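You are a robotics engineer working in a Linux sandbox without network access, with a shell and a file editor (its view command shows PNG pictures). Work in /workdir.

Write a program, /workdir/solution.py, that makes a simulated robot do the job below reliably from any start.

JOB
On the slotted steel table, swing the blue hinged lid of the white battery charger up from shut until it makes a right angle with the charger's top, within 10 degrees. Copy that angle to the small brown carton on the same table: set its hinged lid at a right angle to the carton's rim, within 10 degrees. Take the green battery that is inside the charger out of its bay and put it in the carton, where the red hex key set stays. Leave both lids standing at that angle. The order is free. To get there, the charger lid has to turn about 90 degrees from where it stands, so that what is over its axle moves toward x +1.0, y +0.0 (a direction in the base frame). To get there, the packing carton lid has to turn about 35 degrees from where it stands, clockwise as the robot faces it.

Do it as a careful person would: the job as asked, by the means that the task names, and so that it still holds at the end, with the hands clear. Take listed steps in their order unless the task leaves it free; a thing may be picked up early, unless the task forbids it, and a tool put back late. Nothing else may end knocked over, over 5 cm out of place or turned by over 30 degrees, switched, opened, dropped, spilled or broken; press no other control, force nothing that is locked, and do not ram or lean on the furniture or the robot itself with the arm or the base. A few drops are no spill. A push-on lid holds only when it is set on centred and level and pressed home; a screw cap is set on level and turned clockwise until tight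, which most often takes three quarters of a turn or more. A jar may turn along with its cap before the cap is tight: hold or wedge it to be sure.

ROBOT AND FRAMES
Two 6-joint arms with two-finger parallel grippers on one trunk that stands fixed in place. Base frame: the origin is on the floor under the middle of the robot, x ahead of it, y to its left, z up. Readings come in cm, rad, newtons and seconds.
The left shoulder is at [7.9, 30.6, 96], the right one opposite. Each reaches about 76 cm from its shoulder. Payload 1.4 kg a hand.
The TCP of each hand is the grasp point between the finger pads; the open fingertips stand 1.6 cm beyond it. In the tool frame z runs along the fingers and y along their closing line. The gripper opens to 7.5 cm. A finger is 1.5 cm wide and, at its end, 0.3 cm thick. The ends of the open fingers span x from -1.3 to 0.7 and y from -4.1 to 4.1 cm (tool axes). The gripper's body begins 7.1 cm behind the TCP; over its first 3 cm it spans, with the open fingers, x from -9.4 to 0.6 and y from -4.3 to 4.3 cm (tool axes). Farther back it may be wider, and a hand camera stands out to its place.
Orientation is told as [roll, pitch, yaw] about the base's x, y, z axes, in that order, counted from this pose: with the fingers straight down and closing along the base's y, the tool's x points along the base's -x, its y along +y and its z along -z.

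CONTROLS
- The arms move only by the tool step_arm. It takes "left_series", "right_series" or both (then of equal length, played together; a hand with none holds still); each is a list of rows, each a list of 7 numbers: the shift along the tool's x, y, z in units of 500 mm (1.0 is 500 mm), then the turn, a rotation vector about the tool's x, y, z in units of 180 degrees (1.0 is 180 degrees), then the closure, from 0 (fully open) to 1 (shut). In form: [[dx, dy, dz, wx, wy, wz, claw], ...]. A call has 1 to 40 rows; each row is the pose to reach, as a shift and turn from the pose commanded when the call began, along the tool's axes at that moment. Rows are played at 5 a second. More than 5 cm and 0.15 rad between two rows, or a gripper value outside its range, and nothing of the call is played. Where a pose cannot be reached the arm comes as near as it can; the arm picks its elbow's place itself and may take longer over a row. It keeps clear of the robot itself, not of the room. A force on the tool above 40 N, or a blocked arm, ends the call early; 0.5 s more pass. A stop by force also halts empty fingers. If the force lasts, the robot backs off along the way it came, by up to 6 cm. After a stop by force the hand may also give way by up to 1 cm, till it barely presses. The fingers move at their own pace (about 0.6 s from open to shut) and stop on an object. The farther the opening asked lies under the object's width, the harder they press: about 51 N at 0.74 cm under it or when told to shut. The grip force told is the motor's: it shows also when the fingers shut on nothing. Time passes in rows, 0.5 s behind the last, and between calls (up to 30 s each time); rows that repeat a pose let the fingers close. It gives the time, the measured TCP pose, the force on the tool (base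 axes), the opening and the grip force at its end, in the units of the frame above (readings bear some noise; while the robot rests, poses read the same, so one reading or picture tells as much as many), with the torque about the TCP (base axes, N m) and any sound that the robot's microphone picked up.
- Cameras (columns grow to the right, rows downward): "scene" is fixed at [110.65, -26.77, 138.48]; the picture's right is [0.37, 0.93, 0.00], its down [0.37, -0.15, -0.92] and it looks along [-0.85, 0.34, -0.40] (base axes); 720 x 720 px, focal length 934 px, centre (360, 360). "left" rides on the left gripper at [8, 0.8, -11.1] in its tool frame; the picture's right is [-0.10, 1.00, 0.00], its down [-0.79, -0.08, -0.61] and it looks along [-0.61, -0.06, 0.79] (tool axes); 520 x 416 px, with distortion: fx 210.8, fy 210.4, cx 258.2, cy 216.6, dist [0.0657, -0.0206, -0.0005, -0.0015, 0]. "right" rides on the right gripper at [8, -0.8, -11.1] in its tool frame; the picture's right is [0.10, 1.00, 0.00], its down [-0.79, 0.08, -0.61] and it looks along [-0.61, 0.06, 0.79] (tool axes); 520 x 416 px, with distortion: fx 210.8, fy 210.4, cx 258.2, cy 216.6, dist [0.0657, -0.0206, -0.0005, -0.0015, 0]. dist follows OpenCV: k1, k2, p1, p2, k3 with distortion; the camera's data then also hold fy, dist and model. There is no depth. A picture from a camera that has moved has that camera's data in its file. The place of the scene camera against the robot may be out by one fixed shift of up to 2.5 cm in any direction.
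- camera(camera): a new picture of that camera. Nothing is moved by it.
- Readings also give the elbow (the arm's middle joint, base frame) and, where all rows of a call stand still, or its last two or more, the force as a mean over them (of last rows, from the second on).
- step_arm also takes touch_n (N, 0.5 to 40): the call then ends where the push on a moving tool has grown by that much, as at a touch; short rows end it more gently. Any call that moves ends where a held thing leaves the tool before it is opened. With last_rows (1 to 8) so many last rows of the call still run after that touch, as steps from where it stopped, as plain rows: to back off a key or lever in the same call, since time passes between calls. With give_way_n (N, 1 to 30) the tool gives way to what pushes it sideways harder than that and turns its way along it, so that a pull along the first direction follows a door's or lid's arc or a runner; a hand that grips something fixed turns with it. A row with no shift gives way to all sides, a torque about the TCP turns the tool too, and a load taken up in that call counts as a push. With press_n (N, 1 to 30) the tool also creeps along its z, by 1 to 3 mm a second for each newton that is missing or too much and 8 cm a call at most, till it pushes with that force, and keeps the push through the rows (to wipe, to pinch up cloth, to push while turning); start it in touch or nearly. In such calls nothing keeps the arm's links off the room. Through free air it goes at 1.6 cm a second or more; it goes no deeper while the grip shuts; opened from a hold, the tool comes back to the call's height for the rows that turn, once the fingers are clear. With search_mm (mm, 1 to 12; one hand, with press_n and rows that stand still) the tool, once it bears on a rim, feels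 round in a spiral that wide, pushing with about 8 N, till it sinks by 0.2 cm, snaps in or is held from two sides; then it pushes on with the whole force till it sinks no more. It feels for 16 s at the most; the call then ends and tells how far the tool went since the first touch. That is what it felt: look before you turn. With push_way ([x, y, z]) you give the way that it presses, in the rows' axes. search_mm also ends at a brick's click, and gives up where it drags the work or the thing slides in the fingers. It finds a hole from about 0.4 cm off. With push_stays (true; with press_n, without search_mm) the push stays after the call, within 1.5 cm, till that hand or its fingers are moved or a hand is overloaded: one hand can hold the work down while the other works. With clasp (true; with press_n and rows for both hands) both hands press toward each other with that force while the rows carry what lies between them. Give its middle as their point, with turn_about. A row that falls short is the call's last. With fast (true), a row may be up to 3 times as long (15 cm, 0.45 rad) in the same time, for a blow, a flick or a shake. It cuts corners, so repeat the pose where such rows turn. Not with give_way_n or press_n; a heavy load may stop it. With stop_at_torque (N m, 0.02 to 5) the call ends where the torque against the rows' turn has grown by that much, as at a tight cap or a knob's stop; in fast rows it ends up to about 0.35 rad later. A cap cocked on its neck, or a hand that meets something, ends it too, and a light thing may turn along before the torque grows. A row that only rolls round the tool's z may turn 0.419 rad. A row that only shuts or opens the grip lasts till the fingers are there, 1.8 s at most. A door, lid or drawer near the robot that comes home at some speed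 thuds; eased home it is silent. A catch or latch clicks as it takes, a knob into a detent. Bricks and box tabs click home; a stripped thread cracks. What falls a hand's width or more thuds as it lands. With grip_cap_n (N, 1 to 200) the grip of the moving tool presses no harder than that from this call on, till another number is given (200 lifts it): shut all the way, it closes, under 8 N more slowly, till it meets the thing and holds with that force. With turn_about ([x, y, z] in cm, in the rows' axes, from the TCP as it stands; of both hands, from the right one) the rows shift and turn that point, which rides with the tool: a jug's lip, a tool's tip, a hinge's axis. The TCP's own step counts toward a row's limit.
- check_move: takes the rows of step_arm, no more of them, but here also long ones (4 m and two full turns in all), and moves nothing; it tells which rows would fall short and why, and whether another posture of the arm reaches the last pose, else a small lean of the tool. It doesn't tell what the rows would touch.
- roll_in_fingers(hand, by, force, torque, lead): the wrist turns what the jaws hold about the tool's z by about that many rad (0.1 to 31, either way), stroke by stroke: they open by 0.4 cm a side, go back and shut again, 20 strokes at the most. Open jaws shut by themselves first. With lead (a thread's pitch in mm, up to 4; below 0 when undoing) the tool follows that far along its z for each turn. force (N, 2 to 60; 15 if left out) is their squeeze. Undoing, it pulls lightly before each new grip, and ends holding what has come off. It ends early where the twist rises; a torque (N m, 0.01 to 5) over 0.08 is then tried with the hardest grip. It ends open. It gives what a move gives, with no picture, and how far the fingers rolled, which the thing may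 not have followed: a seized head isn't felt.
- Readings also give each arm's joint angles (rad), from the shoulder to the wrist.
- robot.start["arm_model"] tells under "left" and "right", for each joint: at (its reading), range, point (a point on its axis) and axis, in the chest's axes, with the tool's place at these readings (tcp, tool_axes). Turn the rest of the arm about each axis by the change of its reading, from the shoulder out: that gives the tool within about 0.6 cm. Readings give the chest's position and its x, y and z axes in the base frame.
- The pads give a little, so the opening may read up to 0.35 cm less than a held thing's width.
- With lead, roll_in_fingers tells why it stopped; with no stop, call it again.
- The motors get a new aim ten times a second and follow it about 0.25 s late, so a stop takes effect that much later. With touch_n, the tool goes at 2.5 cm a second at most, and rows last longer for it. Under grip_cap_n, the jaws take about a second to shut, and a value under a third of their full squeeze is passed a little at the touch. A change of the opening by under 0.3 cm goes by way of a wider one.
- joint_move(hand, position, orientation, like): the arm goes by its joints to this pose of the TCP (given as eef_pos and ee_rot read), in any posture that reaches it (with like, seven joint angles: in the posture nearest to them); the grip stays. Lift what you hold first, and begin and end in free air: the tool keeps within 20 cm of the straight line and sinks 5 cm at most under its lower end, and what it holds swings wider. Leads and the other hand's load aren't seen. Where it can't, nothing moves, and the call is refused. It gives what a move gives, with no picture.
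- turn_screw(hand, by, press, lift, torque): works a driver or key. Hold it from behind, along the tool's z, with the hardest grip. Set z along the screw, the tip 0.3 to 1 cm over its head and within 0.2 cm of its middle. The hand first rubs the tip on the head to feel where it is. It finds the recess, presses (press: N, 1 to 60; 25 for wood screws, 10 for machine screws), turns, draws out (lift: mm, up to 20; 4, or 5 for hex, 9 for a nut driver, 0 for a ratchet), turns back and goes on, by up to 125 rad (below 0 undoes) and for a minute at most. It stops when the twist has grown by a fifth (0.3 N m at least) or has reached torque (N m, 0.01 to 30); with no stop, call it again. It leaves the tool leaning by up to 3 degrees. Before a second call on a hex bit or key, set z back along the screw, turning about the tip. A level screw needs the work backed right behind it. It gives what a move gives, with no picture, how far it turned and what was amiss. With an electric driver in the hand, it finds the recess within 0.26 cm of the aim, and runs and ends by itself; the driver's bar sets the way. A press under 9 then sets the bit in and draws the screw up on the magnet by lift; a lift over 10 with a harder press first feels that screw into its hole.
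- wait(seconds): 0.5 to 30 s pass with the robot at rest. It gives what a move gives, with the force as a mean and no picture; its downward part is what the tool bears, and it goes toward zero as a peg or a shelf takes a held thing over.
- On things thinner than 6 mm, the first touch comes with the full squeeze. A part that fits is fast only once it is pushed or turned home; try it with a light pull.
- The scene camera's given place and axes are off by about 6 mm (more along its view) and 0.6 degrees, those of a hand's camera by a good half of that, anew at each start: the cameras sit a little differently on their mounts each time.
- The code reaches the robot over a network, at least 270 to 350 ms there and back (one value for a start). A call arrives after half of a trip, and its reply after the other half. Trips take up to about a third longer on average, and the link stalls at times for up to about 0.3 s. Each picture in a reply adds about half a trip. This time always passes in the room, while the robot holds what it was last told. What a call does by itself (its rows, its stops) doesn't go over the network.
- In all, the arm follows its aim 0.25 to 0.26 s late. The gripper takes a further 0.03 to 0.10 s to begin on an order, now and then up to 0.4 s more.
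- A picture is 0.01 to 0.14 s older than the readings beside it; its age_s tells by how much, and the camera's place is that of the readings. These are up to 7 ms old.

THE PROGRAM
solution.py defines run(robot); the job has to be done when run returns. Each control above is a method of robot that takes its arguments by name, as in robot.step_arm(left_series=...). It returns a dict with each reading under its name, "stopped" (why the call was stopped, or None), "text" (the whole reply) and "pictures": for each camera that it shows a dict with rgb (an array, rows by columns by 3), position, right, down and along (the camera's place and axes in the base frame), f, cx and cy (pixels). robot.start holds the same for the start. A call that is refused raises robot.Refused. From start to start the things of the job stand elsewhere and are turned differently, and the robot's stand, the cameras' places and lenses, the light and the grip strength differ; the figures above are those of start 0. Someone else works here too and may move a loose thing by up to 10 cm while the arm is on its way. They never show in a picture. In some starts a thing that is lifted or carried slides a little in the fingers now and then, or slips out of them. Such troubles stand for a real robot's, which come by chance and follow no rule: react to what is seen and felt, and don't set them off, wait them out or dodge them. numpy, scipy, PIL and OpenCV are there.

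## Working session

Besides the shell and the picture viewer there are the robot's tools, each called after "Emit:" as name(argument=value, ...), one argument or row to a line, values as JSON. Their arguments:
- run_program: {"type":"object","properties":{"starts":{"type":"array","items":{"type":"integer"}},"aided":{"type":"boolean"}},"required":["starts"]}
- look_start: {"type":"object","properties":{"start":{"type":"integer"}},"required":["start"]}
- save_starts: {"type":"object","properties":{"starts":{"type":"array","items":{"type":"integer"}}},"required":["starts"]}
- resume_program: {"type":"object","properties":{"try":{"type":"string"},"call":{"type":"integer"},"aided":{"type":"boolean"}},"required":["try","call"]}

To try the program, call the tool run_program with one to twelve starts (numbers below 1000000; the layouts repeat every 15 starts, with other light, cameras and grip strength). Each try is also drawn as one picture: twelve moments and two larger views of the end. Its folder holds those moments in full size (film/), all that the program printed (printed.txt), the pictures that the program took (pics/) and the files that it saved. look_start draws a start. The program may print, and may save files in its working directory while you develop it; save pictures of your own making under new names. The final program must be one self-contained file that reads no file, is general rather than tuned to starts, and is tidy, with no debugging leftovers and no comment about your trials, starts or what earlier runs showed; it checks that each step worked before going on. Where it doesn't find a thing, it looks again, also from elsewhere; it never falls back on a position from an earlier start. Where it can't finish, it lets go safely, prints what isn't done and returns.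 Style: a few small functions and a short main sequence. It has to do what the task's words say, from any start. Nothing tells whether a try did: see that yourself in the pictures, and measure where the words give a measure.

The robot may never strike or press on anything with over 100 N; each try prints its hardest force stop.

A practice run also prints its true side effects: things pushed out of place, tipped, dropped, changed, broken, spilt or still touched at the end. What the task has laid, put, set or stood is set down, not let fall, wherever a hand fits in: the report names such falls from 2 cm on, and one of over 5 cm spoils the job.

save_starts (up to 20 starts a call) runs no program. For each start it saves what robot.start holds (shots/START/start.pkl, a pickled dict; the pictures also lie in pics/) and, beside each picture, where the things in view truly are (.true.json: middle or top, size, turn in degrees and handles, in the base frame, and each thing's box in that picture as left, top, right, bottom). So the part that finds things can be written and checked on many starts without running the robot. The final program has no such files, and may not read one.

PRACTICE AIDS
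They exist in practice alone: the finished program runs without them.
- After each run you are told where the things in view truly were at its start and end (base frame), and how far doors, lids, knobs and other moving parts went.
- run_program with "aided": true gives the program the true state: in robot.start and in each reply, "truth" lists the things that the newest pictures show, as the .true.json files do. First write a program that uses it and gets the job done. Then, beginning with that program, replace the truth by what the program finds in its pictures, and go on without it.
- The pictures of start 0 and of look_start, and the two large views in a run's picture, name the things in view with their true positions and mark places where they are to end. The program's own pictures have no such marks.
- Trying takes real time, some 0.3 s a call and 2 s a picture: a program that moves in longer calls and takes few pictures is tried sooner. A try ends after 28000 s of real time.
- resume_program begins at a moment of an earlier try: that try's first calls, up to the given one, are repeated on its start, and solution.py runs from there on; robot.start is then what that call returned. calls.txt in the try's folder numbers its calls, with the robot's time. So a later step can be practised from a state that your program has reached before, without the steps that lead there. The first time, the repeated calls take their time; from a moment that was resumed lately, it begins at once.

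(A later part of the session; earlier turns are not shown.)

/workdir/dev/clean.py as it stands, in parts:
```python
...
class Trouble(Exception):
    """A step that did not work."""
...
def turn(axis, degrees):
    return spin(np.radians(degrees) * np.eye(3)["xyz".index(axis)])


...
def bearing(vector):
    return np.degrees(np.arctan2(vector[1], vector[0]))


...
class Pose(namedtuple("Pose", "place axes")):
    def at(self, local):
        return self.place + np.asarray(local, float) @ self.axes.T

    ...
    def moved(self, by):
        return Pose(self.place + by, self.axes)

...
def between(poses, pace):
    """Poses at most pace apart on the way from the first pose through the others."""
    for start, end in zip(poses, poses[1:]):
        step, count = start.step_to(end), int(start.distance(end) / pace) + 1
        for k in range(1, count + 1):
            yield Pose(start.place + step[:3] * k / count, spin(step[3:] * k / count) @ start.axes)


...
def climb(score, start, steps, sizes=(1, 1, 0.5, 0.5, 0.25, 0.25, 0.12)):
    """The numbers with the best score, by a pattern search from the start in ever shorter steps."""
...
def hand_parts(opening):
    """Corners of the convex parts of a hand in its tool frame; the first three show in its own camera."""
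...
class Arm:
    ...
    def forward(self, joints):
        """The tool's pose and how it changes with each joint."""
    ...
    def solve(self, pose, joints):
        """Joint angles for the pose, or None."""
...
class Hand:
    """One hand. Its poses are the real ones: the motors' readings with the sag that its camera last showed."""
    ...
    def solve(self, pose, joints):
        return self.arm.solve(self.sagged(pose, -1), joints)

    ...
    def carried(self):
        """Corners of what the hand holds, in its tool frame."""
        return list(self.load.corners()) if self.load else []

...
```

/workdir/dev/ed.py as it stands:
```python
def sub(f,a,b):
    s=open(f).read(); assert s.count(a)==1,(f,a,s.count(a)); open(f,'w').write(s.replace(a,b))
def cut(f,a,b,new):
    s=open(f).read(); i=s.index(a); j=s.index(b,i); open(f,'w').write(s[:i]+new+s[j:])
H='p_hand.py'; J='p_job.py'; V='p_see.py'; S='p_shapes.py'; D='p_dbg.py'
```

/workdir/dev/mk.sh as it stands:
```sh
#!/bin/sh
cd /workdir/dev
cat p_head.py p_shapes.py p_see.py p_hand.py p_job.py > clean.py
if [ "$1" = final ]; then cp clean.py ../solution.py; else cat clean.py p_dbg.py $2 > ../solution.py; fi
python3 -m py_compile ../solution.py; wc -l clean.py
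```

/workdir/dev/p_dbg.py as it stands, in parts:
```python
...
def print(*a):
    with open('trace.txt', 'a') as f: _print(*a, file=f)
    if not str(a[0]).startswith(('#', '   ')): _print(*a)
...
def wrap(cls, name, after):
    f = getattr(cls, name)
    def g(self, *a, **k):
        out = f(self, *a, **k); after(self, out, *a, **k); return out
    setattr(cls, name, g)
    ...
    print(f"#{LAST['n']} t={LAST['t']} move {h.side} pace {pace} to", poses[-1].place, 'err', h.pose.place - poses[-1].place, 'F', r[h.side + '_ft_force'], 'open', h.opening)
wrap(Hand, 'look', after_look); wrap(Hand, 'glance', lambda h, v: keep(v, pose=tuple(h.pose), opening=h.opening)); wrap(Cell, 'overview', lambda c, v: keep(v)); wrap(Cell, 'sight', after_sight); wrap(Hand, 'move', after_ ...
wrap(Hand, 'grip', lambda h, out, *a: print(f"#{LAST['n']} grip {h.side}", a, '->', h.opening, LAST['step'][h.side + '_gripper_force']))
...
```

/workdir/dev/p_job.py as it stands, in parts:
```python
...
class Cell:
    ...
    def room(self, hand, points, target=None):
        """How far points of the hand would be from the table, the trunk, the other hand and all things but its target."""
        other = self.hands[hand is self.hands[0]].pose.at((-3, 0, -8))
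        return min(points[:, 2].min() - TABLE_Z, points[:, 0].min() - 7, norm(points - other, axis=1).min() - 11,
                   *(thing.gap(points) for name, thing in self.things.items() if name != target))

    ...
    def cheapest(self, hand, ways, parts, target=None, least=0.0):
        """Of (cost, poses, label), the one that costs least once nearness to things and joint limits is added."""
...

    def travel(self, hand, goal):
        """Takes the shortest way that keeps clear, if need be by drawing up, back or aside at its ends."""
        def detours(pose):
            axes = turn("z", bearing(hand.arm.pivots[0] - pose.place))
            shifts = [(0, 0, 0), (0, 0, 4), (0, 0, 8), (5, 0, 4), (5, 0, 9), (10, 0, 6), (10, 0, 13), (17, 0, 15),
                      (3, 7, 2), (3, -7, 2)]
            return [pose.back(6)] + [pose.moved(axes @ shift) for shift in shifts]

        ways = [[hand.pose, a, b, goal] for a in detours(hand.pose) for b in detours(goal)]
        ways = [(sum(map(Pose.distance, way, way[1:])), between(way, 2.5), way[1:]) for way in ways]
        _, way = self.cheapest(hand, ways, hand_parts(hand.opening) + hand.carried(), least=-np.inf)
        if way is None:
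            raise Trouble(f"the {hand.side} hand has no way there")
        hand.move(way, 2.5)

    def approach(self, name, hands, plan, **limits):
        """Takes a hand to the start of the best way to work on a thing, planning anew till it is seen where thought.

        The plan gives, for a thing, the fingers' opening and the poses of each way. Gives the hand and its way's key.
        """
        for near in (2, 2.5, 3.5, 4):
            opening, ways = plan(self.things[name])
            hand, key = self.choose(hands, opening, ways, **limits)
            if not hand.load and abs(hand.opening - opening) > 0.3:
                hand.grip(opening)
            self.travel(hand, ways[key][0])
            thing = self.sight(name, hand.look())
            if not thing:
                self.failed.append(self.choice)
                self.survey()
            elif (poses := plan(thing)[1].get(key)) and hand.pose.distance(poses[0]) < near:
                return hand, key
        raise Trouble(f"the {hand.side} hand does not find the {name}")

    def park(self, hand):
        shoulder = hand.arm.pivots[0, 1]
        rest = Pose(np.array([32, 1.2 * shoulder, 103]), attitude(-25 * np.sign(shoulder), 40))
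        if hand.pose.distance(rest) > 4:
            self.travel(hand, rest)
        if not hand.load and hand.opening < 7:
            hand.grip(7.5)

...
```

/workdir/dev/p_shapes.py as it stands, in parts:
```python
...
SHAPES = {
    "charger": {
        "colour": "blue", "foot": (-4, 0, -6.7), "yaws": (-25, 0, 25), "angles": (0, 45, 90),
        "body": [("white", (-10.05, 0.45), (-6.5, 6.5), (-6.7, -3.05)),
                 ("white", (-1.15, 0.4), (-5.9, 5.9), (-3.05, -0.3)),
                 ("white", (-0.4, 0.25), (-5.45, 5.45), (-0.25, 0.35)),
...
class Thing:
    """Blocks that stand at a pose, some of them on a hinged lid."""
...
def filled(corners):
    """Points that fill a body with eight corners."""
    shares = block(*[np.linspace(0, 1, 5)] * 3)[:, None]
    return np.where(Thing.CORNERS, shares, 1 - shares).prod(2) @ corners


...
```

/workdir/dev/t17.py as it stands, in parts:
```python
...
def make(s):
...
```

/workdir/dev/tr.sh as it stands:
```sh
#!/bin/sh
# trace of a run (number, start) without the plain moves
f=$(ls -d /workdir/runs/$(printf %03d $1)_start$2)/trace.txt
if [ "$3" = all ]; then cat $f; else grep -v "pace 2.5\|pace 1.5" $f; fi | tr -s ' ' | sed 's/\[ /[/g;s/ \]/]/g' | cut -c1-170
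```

```bash
cd /workdir/dev; ./tr.sh 26 420 all | awk '/stopped short/{on=1} on' | cut -c1-170 | head -90
```

```text
stow_battery: the right hand stopped short (stopped in row 9 (right hand): the held thing left the tool; the commanded pose is now the measured one)
#70 grip right (0, 30) -> 0.0 38.6
#71 grip right (2.5,) -> 2.51 0.1
#72 t=210.4 move right pace 1.0 to [46.96 -3.27 94.15] err [-0.47 0.04 -0.42] F [2.8, 1.6, -0.1] open 2.51
#73 grip right (7.5,) -> 7.51 0.1
#74 scene charger [58.92 -18.29 91.71] yaw -0.6 angle 89.6 merit 53 | true [59.9 -17. 91.7] yaw -1.0 angle 90.1
#74 scene carton [44.41 18.3 91.25] yaw 119.7 angle 124.8 merit 161 | true [45.1 19.3 91.1] yaw 120.0 angle 125.0 keys [1.3 5.3]
#75 t=221.2 move right pace 2.5 to [32. -36.02 103.] err [0.39 -0.01 -0.22] F [-1.3, 2.6, -0.9] open 7.51
#76 t=221.2 look right at [32.1 -36.49 103.07] lean [-1.39 2.21 -1.38] sag [-0.85 -0.21 -0.06]
#76 right battery [49.91 -2.41 86.4] lying 110 charger [59.44 -17.54 91.75] 95.4 | true [([50.6, -1.4, 86.3], -155.0, 90)]
 chose left (180, 30, ((-0.39999999999999997), (-0.0), (0.692820323027551)))
#77 grip left (7.0,) -> 6.96 0.2
#78 t=240.8 move left pace 2.5 to [48.92 0.31 91.42] err [0.37 0.07 0.16] F [-4.3, 3.6, -1.6] open 6.96
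#79 t=240.8 look left at [49.68 1.27 91.56] lean [2.58 0.05 -0.64] sag [0.39 0.89 -0.02]
#79 left battery [50.57 -0.48 86.4] lying 115 charger [59.44 -17.54 91.75] 95.4 | true [([50.6, -1.4, 86.3], -155.0, 90), ([74.5, 14.9, 87.9], -65.0, 0)]
 chose left (180, 30, ((-0.39999999999999997), (-0.0), (0.692820323027551)))
#80 t=247.6 move left pace 2.5 to [49.34 2.15 91.42] err [0.55 0.48 -0.45] F [5.5, -2.4, 0.7] open 6.96
#81 t=247.6 look left at [49.85 2.63 90.86] lean [2.61 0.1 -0.88] sag [0.31 0.9 -0.15]
#81 left battery [51.18 -1. 86.4] lying 115 charger [59.44 -17.54 91.75] 95.4 | true [([50.6, -1.4, 86.3], -155.0, 90), ([74.5, 14.9, 87.9], -65.0, 0)]
#82 t=254.1 move left pace 1.0 to [51.01 -0.64 87.09] err [0.34 -0.11 0.3] F [-5.9, 3.9, 0.3] open 6.96
#83 t=255.8 move left pace 1.0 to [51.01 -0.64 87.09] err [0.34 -0.21 -0.02] F [5.0, -2.1, -0.3] open 6.96
#84 t=257.5 move left pace 1.0 to [51.01 -0.64 87.09] err [-0.25 0.16 -0.12] F [1.7, -1.7, -0.7] open 6.96
#85 grip left (0, 30) -> 2.49 29.0
#86 t=264.1 move left pace 0.7 to [50.56 -0.43 90.84] err [-0. 0.02 0.1] F [-4.5, 2.7, -0.8] open 2.49
#87 t=266.2 move left pace 1.5 to [49.79 1.34 94.35] err [0.03 0.21 0.01] F [5.5, -3.2, 0.1] open 2.49
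#88 scene charger [58.93 -18.29 91.7] yaw -0.7 angle 89.4 merit 54 | true [59.9 -17. 91.7] yaw -1.0 angle 90.1
#88 scene carton [44.44 18.33 91.26] yaw 119.7 angle 124.7 merit 163 | true [45.1 19.3 91.1] yaw 120.0 angle 125.0 keys [1.3 5.3]
 chose left (15, 30, ((-7.0), (-2.0), (-5.8)))
#89 t=299.2 move left pace 2.5 to [49.12 12.76 96.17] err [-0.09 0.17 -0.03] F [-2.7, 0.6, -1.4] open 2.49
#90 t=299.2 look left at [48.79 12.76 96.22] lean [2.09 0.47 -1.66] sag [0.16 0.85 0.23]
#90 left carton [45.53 20.13 91.04] yaw 119.5 angle 124.6 merit 57 | true [45.1 19.3 91.1] yaw 120.0 angle 125.0 keys [1.45 5.45]
 chose left (15, 30, ((-7.0), (-2.0), (-5.8)))
#91 t=320.5 move left pace 2.5 to [50.21 14.52 95.94] err [0.02 -0.02 0.22] F [-6.6, 2.0, -3.7] open 2.49
#92 t=320.5 look left at [50.16 14.53 96.09] lean [2.08 0.65 -1.65] sag [0.06 0.87 0.17]
#92 left carton [45.51 20.24 91.07] yaw 119.6 angle 124.9 merit 56 | true [45.1 19.3 91.1] yaw 120.0 angle 125.0 keys [1.45 5.45]
#93 t=326.9 move left pace 1.0 to [50.2 14.64 88.77] err [-0.02 -0.09 0.06] F [-0.9, 0.3, 1.2] open 2.49
#94 t=329.2 move left pace 0.3 to [50.2 14.64 87.82] err [-0.1 0.03 -0.01] F [-4.1, 0.1, 0.8] open 2.49
#95 grip left (4.29,) -> 4.3 0.1
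#96 t=334.6 move left pace 1.2 to [50.2 14.64 95.47] err [0.21 -0.07 0.16] F [-5.8, 2.7, -2.6] open 4.3
#97 t=334.6 look left at [50.47 14.56 95.68] lean [2.11 0.52 -1.46] sag [0.12 0.86 0.22]
#97 left battery [49.01 14.14 87.81] standing charger [58.93 -18.29 91.7] 89.4 | true [([50.1, 13.8, 86.6], -73.0, 90), ([74.5, 14.9, 87.9], -65.0, 0)]
#98 scene charger [58.93 -18.29 91.7] yaw -0.7 angle 89.4 merit 54 | true [59.9 -17. 91.7] yaw -1.0 angle 90.1
#98 scene carton [44.44 18.32 91.25] yaw 119.7 angle 124.8 merit 169 | true [45.1 19.3 91.1] yaw 120.0 angle 125.0 keys [1.3 5.3]
#99 t=355.7 move left pace 2.5 to [32. 35.98 103.] err [0.06 -0.3 -0.13] F [-0.4, 1.2, 1.3] open 4.3
#100 grip left (7.5,) -> 7.5 0.1
#101 scene charger [58.9 -18.27 91.7] yaw -0.7 angle 89.4 merit 54 | true [59.9 -17. 91.7] yaw -1.0 angle 90.1
#101 scene carton [43.41 19.97 91.23] yaw 113.9 angle 124.7 merit 124 | true [44.2 20.9 91.1] yaw 114.0 angle 125.0 keys [1.3 5.3]
 chose right (9.3, -75, 79, 10)
#102 t=369.4 move right pace 2.5 to [26.26 9.4 101.11] err [0.4 -0.21 0.15] F [-1.3, -2.9, -2.6] open 7.51
#103 t=369.4 look right at [26.37 9.14 99.95] lean [-0.54 2.54 -1.53] sag [0.18 -1.17 -1.18]
#103 right carton [44.11 20.22 90.89] yaw 113.6 angle 125.9 merit 110 | true [44.2 20.9 91.1] yaw 114.0 angle 125.0 keys [1.3 5.3]
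 chose right (9.3, -75, 79, 10)
#104 t=374.8 move right pace 2.5 to [28.95 17.29 98.17] err [-0.12 -0.04 0.43] F [-0.8, -1.8, 1.3] open 7.51
#105 t=374.8 look right at [28.84 17.24 98.6] lean [-0.54 2.54 -1.53] sag [0.35 -0.97 -1.11]
#105 right carton [44.45 20.31 91.32] yaw 113.0 angle 126.0 merit 118 | true [44.2 20.9 91.1] yaw 114.0 angle 125.0 keys [1.3 5.3]
#106 t=379.4 move right pace 1.0 to [33.26 20.17 97.16] err [0.12 0.05 -0.12] F [-2.8, -7.7, -0.8] open 7.51
#107 t=381.1 move right pace 1.0 to [33.26 20.17 97.16] err [-0.14 -0.08 -0.24] F [-0.2, 0.0, -2.0] open 7.51
#108 t=382.8 move right pace 1.0 to [33.26 20.17 97.16] err [0.28 -0.31 -0.02] F [1.2, 5.4, -0.6] open 7.51
#109 grip right (3.5, 2.5) -> 3.53 0.2
#110 t=392.1 move right pace 0.6 to [34.34 17.59 98.42] err [-0.21 0.17 -0.23] F [0.4, 3.3, -0.3] open 3.53
#111 right carton [44.78 20.15 91.16] yaw 112.4 angle 111.4 merit 118 | true [44.2 20.9 91.1] yaw 114.0 angle 110.4 keys [1.3 5.3]
#112 t=397.9 move right pace 0.6 to [35.42 15.07 98.49] err [-0.15 0.12 -0.02] F [1.0, 3.0, -1.5] open 3.53
#113 right carton [44.87 20.25 91.05] yaw 112.4 angle 91.9 merit 101 | true [44.2 20.9 91.1] yaw 114.0 angle 91.0 keys [1.3 5.3]
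#114 grip right (7.5,) -> 7.51 0.0
#115 t=404.4 move right pace 1.5 to [31.41 12. 99.36] err [-0.01 -0.21 0.24] F [1.2, 2.7, -0.4] open 7.51
 chose right (9.3, -75, 79, 10)
#116 t=408.2 move right pace 2.5 to [27.41 10.13 100.84] err [0.04 0.09 -0.07] F [-1.1, -4.8, -2.1] open 7.51
#117 t=408.2 look right at [27.42 10.24 101.09] lean [-0.17 2.33 -1.93] sag [0.15 -1.15 -0.86]
#117 right carton [44.15 20.15 90.95] yaw 112.8 angle 90.4 merit 123 | true [44.2 20.9 91.1] yaw 114.0 angle 90.9 keys [1.3 5.3]
#118 t=415.7 move right pace 2.5 to [32. -36.02 103.] err [0.01 0.19 0.24] F [-0.6, 1.9, -0.6] open 7.51
#119 scene charger [58.91 -18.27 91.7] yaw -0.7 angle 89.4 merit 54 | true [59.9 -17. 91.7] yaw -1.0 angle 90.1
#120 scene carton [43.37 19.94 91.14] yaw 113.7 angle 90.8 merit 108 | true [44.2 20.9 91.1] yaw 114.0 angle 90.9 keys [1.3 5.3]
#121 scene charger [58.91 -18.28 91.7] yaw -0.7 angle 89.4 merit 54 | true [59.9 -17. 91.7] yaw -1.0 angle 90.1
#121 scene carton [43.35 19.92 91.14] yaw 113.8 angle 90.9 merit 95 | true [44.2 20.9 91.1] yaw 114.0 angle 90.9 keys [1.3 5.3]
Done: standing the charger's lid upright
Done: standing the carton's lid upright
Done: putting the battery in the carton
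Done: clearing the hands
```

```bash
cd /workdir/dev; cat > t18.py <<'E'
import pickle, sys, glob
from t17 import *
np.set_printoptions(precision=1, suppress=True, linewidth=200)
run, s, n = sys.argv[1], int(sys.argv[2]), int(sys.argv[3])
L = pickle.load(open(glob.glob(f'/workdir/runs/{int(run):03d}_start{s}')[0] + '/log.pkl','rb'))
c = make(s % 15)
for e in L:
    if e['n'] <= n + 1:
        for name, pose, angle in e['fits']: c.things[name] = Thing(SHAPES[name], Pose(*pose), angle)
e = [e for e in L if e['n'] == n][0]
h = c.hands[e['cam'] == 'left']; h.opening = e['opening']
j = h.joints
for p in between([h.pose, Pose(*e['pose'])], 3): j = h.solve(p, j)
h.joints = j; h.read = h.arm.forward(j)[0]
def move(way, pace):
    print('way', [p.place for p in way])
    for p in between([h.pose, *way], 2.5):
        print(p.place, np.array([c.room(h, p.at(filled(part))) for part in hand_parts(h.opening)]))
h.move = move; h.grip = lambda *a: None
c.park(h)
E
python3 t18.py 26 420 97; ./tr.sh 26 405 all | grep "scene carton\|look\|move left\|move right pace 2.5" | tail -32 | cut -c1-140
```

```text
way [array([45.3,  8.9, 97.7]), array([ 27.1,  34.9, 112. ]), array([ 32.,  36., 103.])]
[49.2 13.2 96.2] [ 5.3  5.7  7.2  8.7 10.3  7.2  9.6]
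[47.9 11.8 96.7] [ 6.   5.5  8.   9.5 11.   8.1 10.3]
[46.6 10.3 97.2] [ 6.8  5.5  8.6 10.2 11.8  9.2 11.1]
[45.3  8.9 97.7] [ 7.6  5.6  9.2 11.  12.5 10.3 12.3]
[44.  10.8 98.7] [ 6.4  7.8  6.9  9.1 10.8  8.  10. ]
[42.7 12.6 99.7] [5.1 8.8 4.8 7.2 9.5 6.1 8.2]
[ 41.4  14.5 100.7] [3.3 7.6 3.5 5.8 8.8 5.2 7.1]
[ 40.1  16.4 101.8] [1.7 6.3 3.8 5.1 8.9 5.8 7.1]
[ 38.8  18.2 102.8] [0.6 4.6 4.8 5.4 9.8 7.  8.1]
[ 37.5  20.1 103.8] [ 0.4  2.7  5.8  5.9 10.8  8.4  9.4]
[ 36.2  21.9 104.8] [ 0.7  0.9  6.9  7.  11.8 10.  11. ]
[ 34.9  23.8 105.9] [ 1.8  1.2  8.1  8.2 13.2 11.4 13. ]
[ 33.6  25.6 106.9] [ 3.9  2.9  9.7  9.8 15.   9.9 13.3]
[ 32.3  27.5 107.9] [ 6.2  5.2 11.6 11.5 14.7  8.4 11.9]
[ 31.   29.3 108.9] [ 8.6  7.5 13.8 13.4 12.8  7.1 10.6]
[ 29.7  31.2 110. ] [11.   9.9 14.8 15.4 11.   5.8  9.3]
[ 28.4  33.  111. ] [13.3 12.2 13.1 17.5  9.2  4.5  8. ]
[ 27.1  34.9 112. ] [15.7 14.3 11.5 17.6  7.5  3.3  6.8]
[ 28.1  35.1 110.2] [14.5 13.1 12.5 18.1  8.5  4.3  7.8]
[ 29.1  35.3 108.4] [13.6 11.8 13.5 16.2  9.5  5.3  8.8]
[ 30.1  35.6 106.6] [12.9 10.7 14.4 14.3 10.5  6.2  9.7]
[ 31.   35.8 104.8] [12.4 10.  14.4 12.6 11.4  7.2 10.7]
[ 32.  36. 103.] [12.2  9.5 12.6 10.8 12.4  8.2 11.7]
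#52 t=171.8 move right pace 2.5 to [32. -36.01 103.] err [0.17 -0.21 0.25] F [0.3, 1.4, 0.3] open 7.49
#53 t=171.8 look right at [31.88 -36.81 103.25] lean [-1.53 1.63 -1.58] sag [-0.69 -0.4 -0.27]
#55 t=189.3 move left pace 2.5 to [44.06 -7.18 90.5] err [-0.02 -0.08 0.26] F [-2.9, 2.5, 1.7] open 6.99
#56 t=189.3 look left at [44.41 -6.42 90.37] lean [2.37 1.42 -0.18] sag [0.36 0.84 -0.39]
#57 t=196.3 move left pace 2.5 to [44.91 -5.77 90.5] err [0.1 -0.04 0.] F [-3.7, 3.5, -1.4] open 6.99
#58 t=196.3 look left at [45.01 -5.8 90.47] lean [2.44 1.48 -0.3] sag [0.35 0.86 -0.43]
#59 t=203.2 move left pace 2.5 to [44.76 -6. 90.5] err [-0.01 -0.03 0.1] F [-2.9, 5.0, -0.1] open 6.99
#60 t=203.2 look left at [44.74 -5.99 90.57] lean [2.37 1.45 -0.03] sag [0.38 0.9 -0.38]
#61 t=210.1 move left pace 2.5 to [44.61 -5.59 90.5] err [0.06 0.07 -0.44] F [2.2, -3.1, -0.1] open 6.99
#62 t=210.1 look left at [44.71 -5.61 90.22] lean [2.4 1.25 -0.2] sag [0.36 0.82 -0.4]
#63 t=216.5 move left pace 1.0 to [48.28 -6.29 86.97] err [-0.07 -0.06 -0.02] F [0.1, 0.8, -0.2] open 6.99
#65 t=222.3 move left pace 0.7 to [48.31 -6.3 90.87] err [-0.01 0.26 -0.61] F [-0.4, -0.6, -2.6] open 4.93
#66 t=224.4 move left pace 1.5 to [45.53 -5.7 93.69] err [0.02 -0.04 -0.18] F [4.3, -4.7, 0.1] open 4.93
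#67 scene carton [44.13 19.58 91.25] yaw 119.8 angle 124.6 merit 170 | true [45.1 19.3 91.1] yaw 120.0 angle 125.0 keys [1.3 5.3]
#68 t=248.1 move left pace 2.5 to [49.17 14.46 95.99] err [0.07 0.01 -0.18] F [-3.5, 2.2, -1.7] open 4.93
#69 t=248.1 look left at [49.28 14.15 95.94] lean [1.83 0.9 -1.29] sag [-0.08 0.81 -0.34]
#70 t=254.6 move left pace 1.0 to [49.89 14.87 88.65] err [-0.39 0.22 -0.59] F [-2.0, 0.8, 0.0] open 4.93
#71 t=256.7 move left pace 0.3 to [49.89 14.87 87.7] err [0.04 0.08 -0.21] F [0.2, -1.1, 0.6] open 4.93
#73 t=262.1 move left pace 1.2 to [49.89 14.87 95.35] err [0.17 0.03 0.27] F [-6.3, 1.8, -2.5] open 6.72
#74 t=262.1 look left at [50.1 14.87 95.61] lean [1.8 0.79 -1.24] sag [-0.04 0.78 -0.34]
#75 scene carton [44.14 19.59 91.24] yaw 119.7 angle 124.6 merit 160 | true [45.1 19.3 91.1] yaw 120.0 angle 125.0 keys [1.6 5.6]
#76 t=282.0 move left pace 2.5 to [32. 35.99 103.] err [0.02 -0.05 0.01] F [-0.2, 1.7, 2.2] open 6.72
#78 scene carton [43.51 20.51 91.22] yaw 117.1 angle 124.5 merit 156 | true [44.6 20.2 91.1] yaw 117.0 angle 125.0 keys [1.45 5.45]
#79 t=296.1 move right pace 2.5 to [26.95 8.99 101.17] err [0.09 0.04 0.07] F [-0.6, -3.8, -1.6] open 7.49
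#80 t=296.1 look right at [26.58 8.96 100.64] lean [-0.4 2.33 -1.46] sag [0.13 -1.06 -0.6]
#81 t=301.4 move right pace 2.5 to [29.5 16.41 99.1] err [-0.05 0.18 0.42] F [0.7, 0.6, 2.4] open 7.49
#82 t=301.4 look right at [29.45 16.59 99.52] lean [-0.4 2.33 -1.46] sag [0.3 -0.95 -0.56]
#92 t=334.1 move right pace 2.5 to [28.14 8.72 101.25] err [-0.02 -0.04 -0.47] F [-0.2, -3.2, -1.0] open 7.44
#93 t=334.1 look right at [28.17 8.61 100.62] lean [-0.54 2.41 -1.59] sag [0.16 -1.13 -0.76]
#94 t=341.4 move right pace 2.5 to [32. -36.01 103.] err [-0.19 -0.06 -0.15] F [-1.9, 3.2, -2.0] open 7.44
#96 scene carton [43.57 20.6 91.25] yaw 116.6 angle 90.8 merit 182 | true [44.6 20.2 91.1] yaw 117.0 angle 91.3 keys [1.3 5.3]
#97 scene carton [43.58 20.59 91.25] yaw 116.6 angle 90.8 merit 184 | true [44.6 20.2 91.1] yaw 117.0 angle 91.3 keys [1.3 5.3]
```

```bash
cd /workdir/dev; python3 - <<'E'
from ed import *
cut(J, '    def travel(self, hand, goal):', '    def approach(', '''    def travel(self, hand, goal):
        """Takes a short way that keeps clear, if need be by drawing up, back or aside at its ends."""
        def detours(pose):
            shifts = [(0, 0, 0), (0, 0, 4), (0, 0, 8), (5, 0, 4), (5, 0, 9), (10, 0, 6), (10, 0, 13), (17, 0, 15),
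                      (3, 7, 2), (3, -7, 2)]
            return [-6 * pose.axes[:, 2], *shifts @ turn("z", bearing(hand.arm.pivots[0] - pose.place)).T]

        def way(shifts):
            return [hand.pose, hand.pose.moved(shifts[:3]), goal.moved(shifts[3:]), goal]

        def length(poses):
            return sum(map(Pose.distance, poses, poses[1:]))

        def best(choices):
            ways = [(length(way(shifts)), between(way(shifts), 2.5), shifts) for shifts in choices]
            return self.cheapest(hand, ways, hand_parts(hand.opening) + hand.carried(), least=-np.inf)

        cost, shifts = best([np.r_[a, b] for a in detours(hand.pose) for b in detours(goal)])
        if shifts is None:
            raise Trouble(f"the {hand.side} hand has no way there")
        if cost > length(way(shifts)) + 15:
            shifts = climb(lambda shifts: -best([shifts])[0], shifts, [3] * 6, (1, 1, 0.5))
        hand.move(way(shifts)[1:], 2.5)

''')
sub(D, '''wrap(Hand, 'look', after_look)''', '''_move = Hand.move
def move_checked(h, poses, pace, free=True):
    if pace == 2.5:
        cloud = np.vstack([filled(p) for p in hand_parts(h.opening) + h.carried()])
        rooms = np.array([CELL[0].room(h, p.at(cloud)) for p in between([h.pose, *poses], 1.5)])
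        if rooms.min() < 1.8: print('   rooms', np.round(rooms, 1))
    return _move(h, poses, pace, free)
Hand.move = move_checked
CELL = []
wrap(Cell, '__init__', lambda c, out, *a: CELL.append(c))
wrap(Hand, 'look', after_look)''')
E
./mk.sh dev; time python3 t18.py 26 420 97; python3 t18.py 26 405 74
```

```text
1015 clean.py
way [array([45.3,  8.9, 97.7]), array([ 27.1,  34.9, 112. ]), array([ 32.,  36., 103.])]
[49.2 13.2 96.2] [ 5.3  5.7  7.2  8.7 10.3  7.2  9.6]
[47.9 11.8 96.7] [ 6.   5.5  8.   9.5 11.   8.1 10.3]
[46.6 10.3 97.2] [ 6.8  5.5  8.6 10.2 11.8  9.2 11.1]
[45.3  8.9 97.7] [ 7.6  5.6  9.2 11.  12.5 10.3 12.3]
[44.  10.8 98.7] [ 6.4  7.8  6.9  9.1 10.8  8.  10. ]
[42.7 12.6 99.7] [5.1 8.8 4.8 7.2 9.5 6.1 8.2]
[ 41.4  14.5 100.7] [3.3 7.6 3.5 5.8 8.8 5.2 7.1]
[ 40.1  16.4 101.8] [1.7 6.3 3.8 5.1 8.9 5.8 7.1]
[ 38.8  18.2 102.8] [0.6 4.6 4.8 5.4 9.8 7.  8.1]
[ 37.5  20.1 103.8] [ 0.4  2.7  5.8  5.9 10.8  8.4  9.4]
[ 36.2  21.9 104.8] [ 0.7  0.9  6.9  7.  11.8 10.  11. ]
[ 34.9  23.8 105.9] [ 1.8  1.2  8.1  8.2 13.2 11.4 13. ]
[ 33.6  25.6 106.9] [ 3.9  2.9  9.7  9.8 15.   9.9 13.3]
[ 32.3  27.5 107.9] [ 6.2  5.2 11.6 11.5 14.7  8.4 11.9]
[ 31.   29.3 108.9] [ 8.6  7.5 13.8 13.4 12.8  7.1 10.6]
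[ 29.7  31.2 110. ] [11.   9.9 14.8 15.4 11.   5.8  9.3]
[ 28.4  33.  111. ] [13.3 12.2 13.1 17.5  9.2  4.5  8. ]
[ 27.1  34.9 112. ] [15.7 14.3 11.5 17.6  7.5  3.3  6.8]
[ 28.1  35.1 110.2] [14.5 13.1 12.5 18.1  8.5  4.3  7.8]
[ 29.1  35.3 108.4] [13.6 11.8 13.5 16.2  9.5  5.3  8.8]
[ 30.1  35.6 106.6] [12.9 10.7 14.4 14.3 10.5  6.2  9.7]
[ 31.   35.8 104.8] [12.4 10.  14.4 12.6 11.4  7.2 10.7]
[ 32.  36. 103.] [12.2  9.5 12.6 10.8 12.4  8.2 11.7]
way [array([40.5, 12.2, 99.1]), array([ 34.6,  21.4, 112. ]), array([ 32.,  36., 103.])]
[48.2 14.3 96.3] [ 4.2  5.1  7.   7.6 10.   6.9  9.2]
[46.3 13.8 97. ] [4.2 5.9 6.6 7.3 9.9 6.9 9. ]
[44.3 13.3 97.7] [4.2 6.8 6.1 6.9 9.8 7.2 9.1]
[42.4 12.8 98.4] [4.2 7.4 5.7 6.5 9.8 7.7 9.6]
[40.5 12.2 99.1] [ 4.2  6.9  5.4  6.1  9.8  8.7 10.2]
[ 39.9  13.1 100.4] [3.7 8.1 4.7 5.8 9.7 7.9 9.5]
[ 39.3  14.1 101.7] [3.1 9.3 4.6 5.9 9.9 7.6 9.2]
[ 38.7  15.  103. ] [ 2.6  9.3  5.1  6.4 10.4  7.8  9.3]
[ 38.1  15.9 104.3] [ 2.4  8.7  6.   7.3 11.2  8.5  9.7]
[ 37.6  16.8 105.6] [ 2.2  7.9  7.2  8.4 12.2  9.2 10.6]
[ 37.   17.7 106.8] [ 2.2  7.2  8.4  9.6 13.4 10.3 11.4]
[ 36.4  18.6 108.1] [ 2.9  6.6  9.6 10.7 14.6 11.4 12.5]
[ 35.8  19.6 109.4] [ 4.2  6.4 10.8 11.9 15.8 11.8 13.7]
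[ 35.2  20.5 110.7] [ 5.6  6.6 12.  13.2 16.2 11.3 14.8]
[ 34.6  21.4 112. ] [ 6.7  7.2 13.3 14.6 15.  10.8 14.3]
[ 34.3  23.5 110.7] [ 5.3  5.6 12.4 13.5 14.7 10.4 13.9]
[ 33.9  25.6 109.4] [ 4.8  4.6 11.6 12.3 14.3 10.1 13.6]
[ 33.5  27.7 108.1] [ 5.2  4.1 11.2 11.5 13.9  9.7 13.2]
[ 33.1  29.7 106.9] [ 6.1  4.3 11.2 10.8 13.5  9.3 12.8]
[ 32.8  31.8 105.6] [ 7.7  5.1 11.7 10.4 13.2  8.9 12.4]
[ 32.4  33.9 104.3] [ 9.6  6.4 12.1 10.3 12.8  8.6 12.1]
[ 32.  36. 103.] [11.7  8.  12.  10.  12.4  8.2 11.7]
real	0m18.348s
user	0m18.328s
sys	0m0.247s
```

```bash
cd /workdir/dev; python3 - <<'E'
from ed import *
sub(J, "[3] * 6, (1, 1, 0.5))", "[3] * 6, (4, 2, 1, 1, 0.5))")
E
./mk.sh dev; time python3 t18.py 26 420 97 | awk '{print}' | cut -c1-100; python3 t18.py 26 405 74 | head -1
```

```text
1015 clean.py
way [array([45.3, 14.9, 97.7]), array([ 49.6,  27.4, 110.5]), array([ 32.,  36., 103.])]
[48.8 14.7 96.3] [4.2 6.4 5.8 7.5 8.9 5.7 8.1]
[47.  14.8 97. ] [3.8 7.1 4.9 6.8 8.4 5.  7.4]
[45.3 14.9 97.7] [3.4 7.  4.  5.9 8.1 4.7 6.8]
[45.7 16.1 98.8] [3.4 7.1 3.3 5.5 8.  3.3 5.8]
[ 46.1  17.2 100. ] [3.  7.1 3.  5.3 8.3 2.5 5.3]
[ 46.5  18.3 101.2] [2.6 7.1 3.4 5.5 8.8 3.  5.3]
[ 46.9  19.5 102.3] [2.4 7.1 4.2 6.1 9.4 3.7 5.9]
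[ 47.3  20.6 103.5] [ 2.2  6.6  5.1  6.8 10.2  4.4  6.6]
[ 47.7  21.7 104.7] [ 2.2  6.1  6.2  7.8 11.   5.2  7.4]
[ 48.1  22.9 105.8] [ 2.4  5.7  7.3  8.8 11.9  6.4  7.9]
[ 48.5  24.  107. ] [ 2.5  5.4  8.4 10.  12.9  7.3  8.6]
[ 48.8  25.1 108.2] [ 3.2  5.3  9.3 11.3 13.9  7.9  9.5]
[ 49.2  26.3 109.3] [ 4.2  5.4 10.2 12.6 14.8  8.9 10.8]
[ 49.6  27.4 110.5] [ 5.4  6.  11.  13.8 15.7 10.1 12.1]
[ 47.7  28.3 109.7] [ 4.9  4.6 10.  12.9 14.9 10.9 12.6]
[ 45.7  29.3 108.8] [ 4.7  3.8  9.2 12.  14.4 11.6 13.3]
[ 43.8  30.3 108. ] [ 5.   2.9  8.8 10.7 14.1 12.6 14. ]
[ 41.8  31.2 107.2] [ 5.7  2.3  8.9  9.8 14.1 14.  14.7]
[ 39.8  32.2 106.3] [ 6.6  3.   9.6  9.2 14.5 15.6 15.4]
[ 37.9  33.1 105.5] [ 7.3  4.2 10.3  9.1 15.1 14.1 16.1]
[ 35.9  34.1 104.7] [ 8.7  5.9 11.1  9.4 15.9 12.1 15.6]
[ 34.   35.1 103.8] [10.4  7.7 11.8 10.1 14.4 10.1 13.6]
[ 32.  36. 103.] [12.2  9.5 12.6 10.8 12.4  8.2 11.7]
way [array([46.5, 15.2, 96.1]), array([ 49.6,  27.4, 112. ]), array([ 32.,  36., 103.])]
real	0m23.764s
user	0m23.590s
sys	0m0.264s
```

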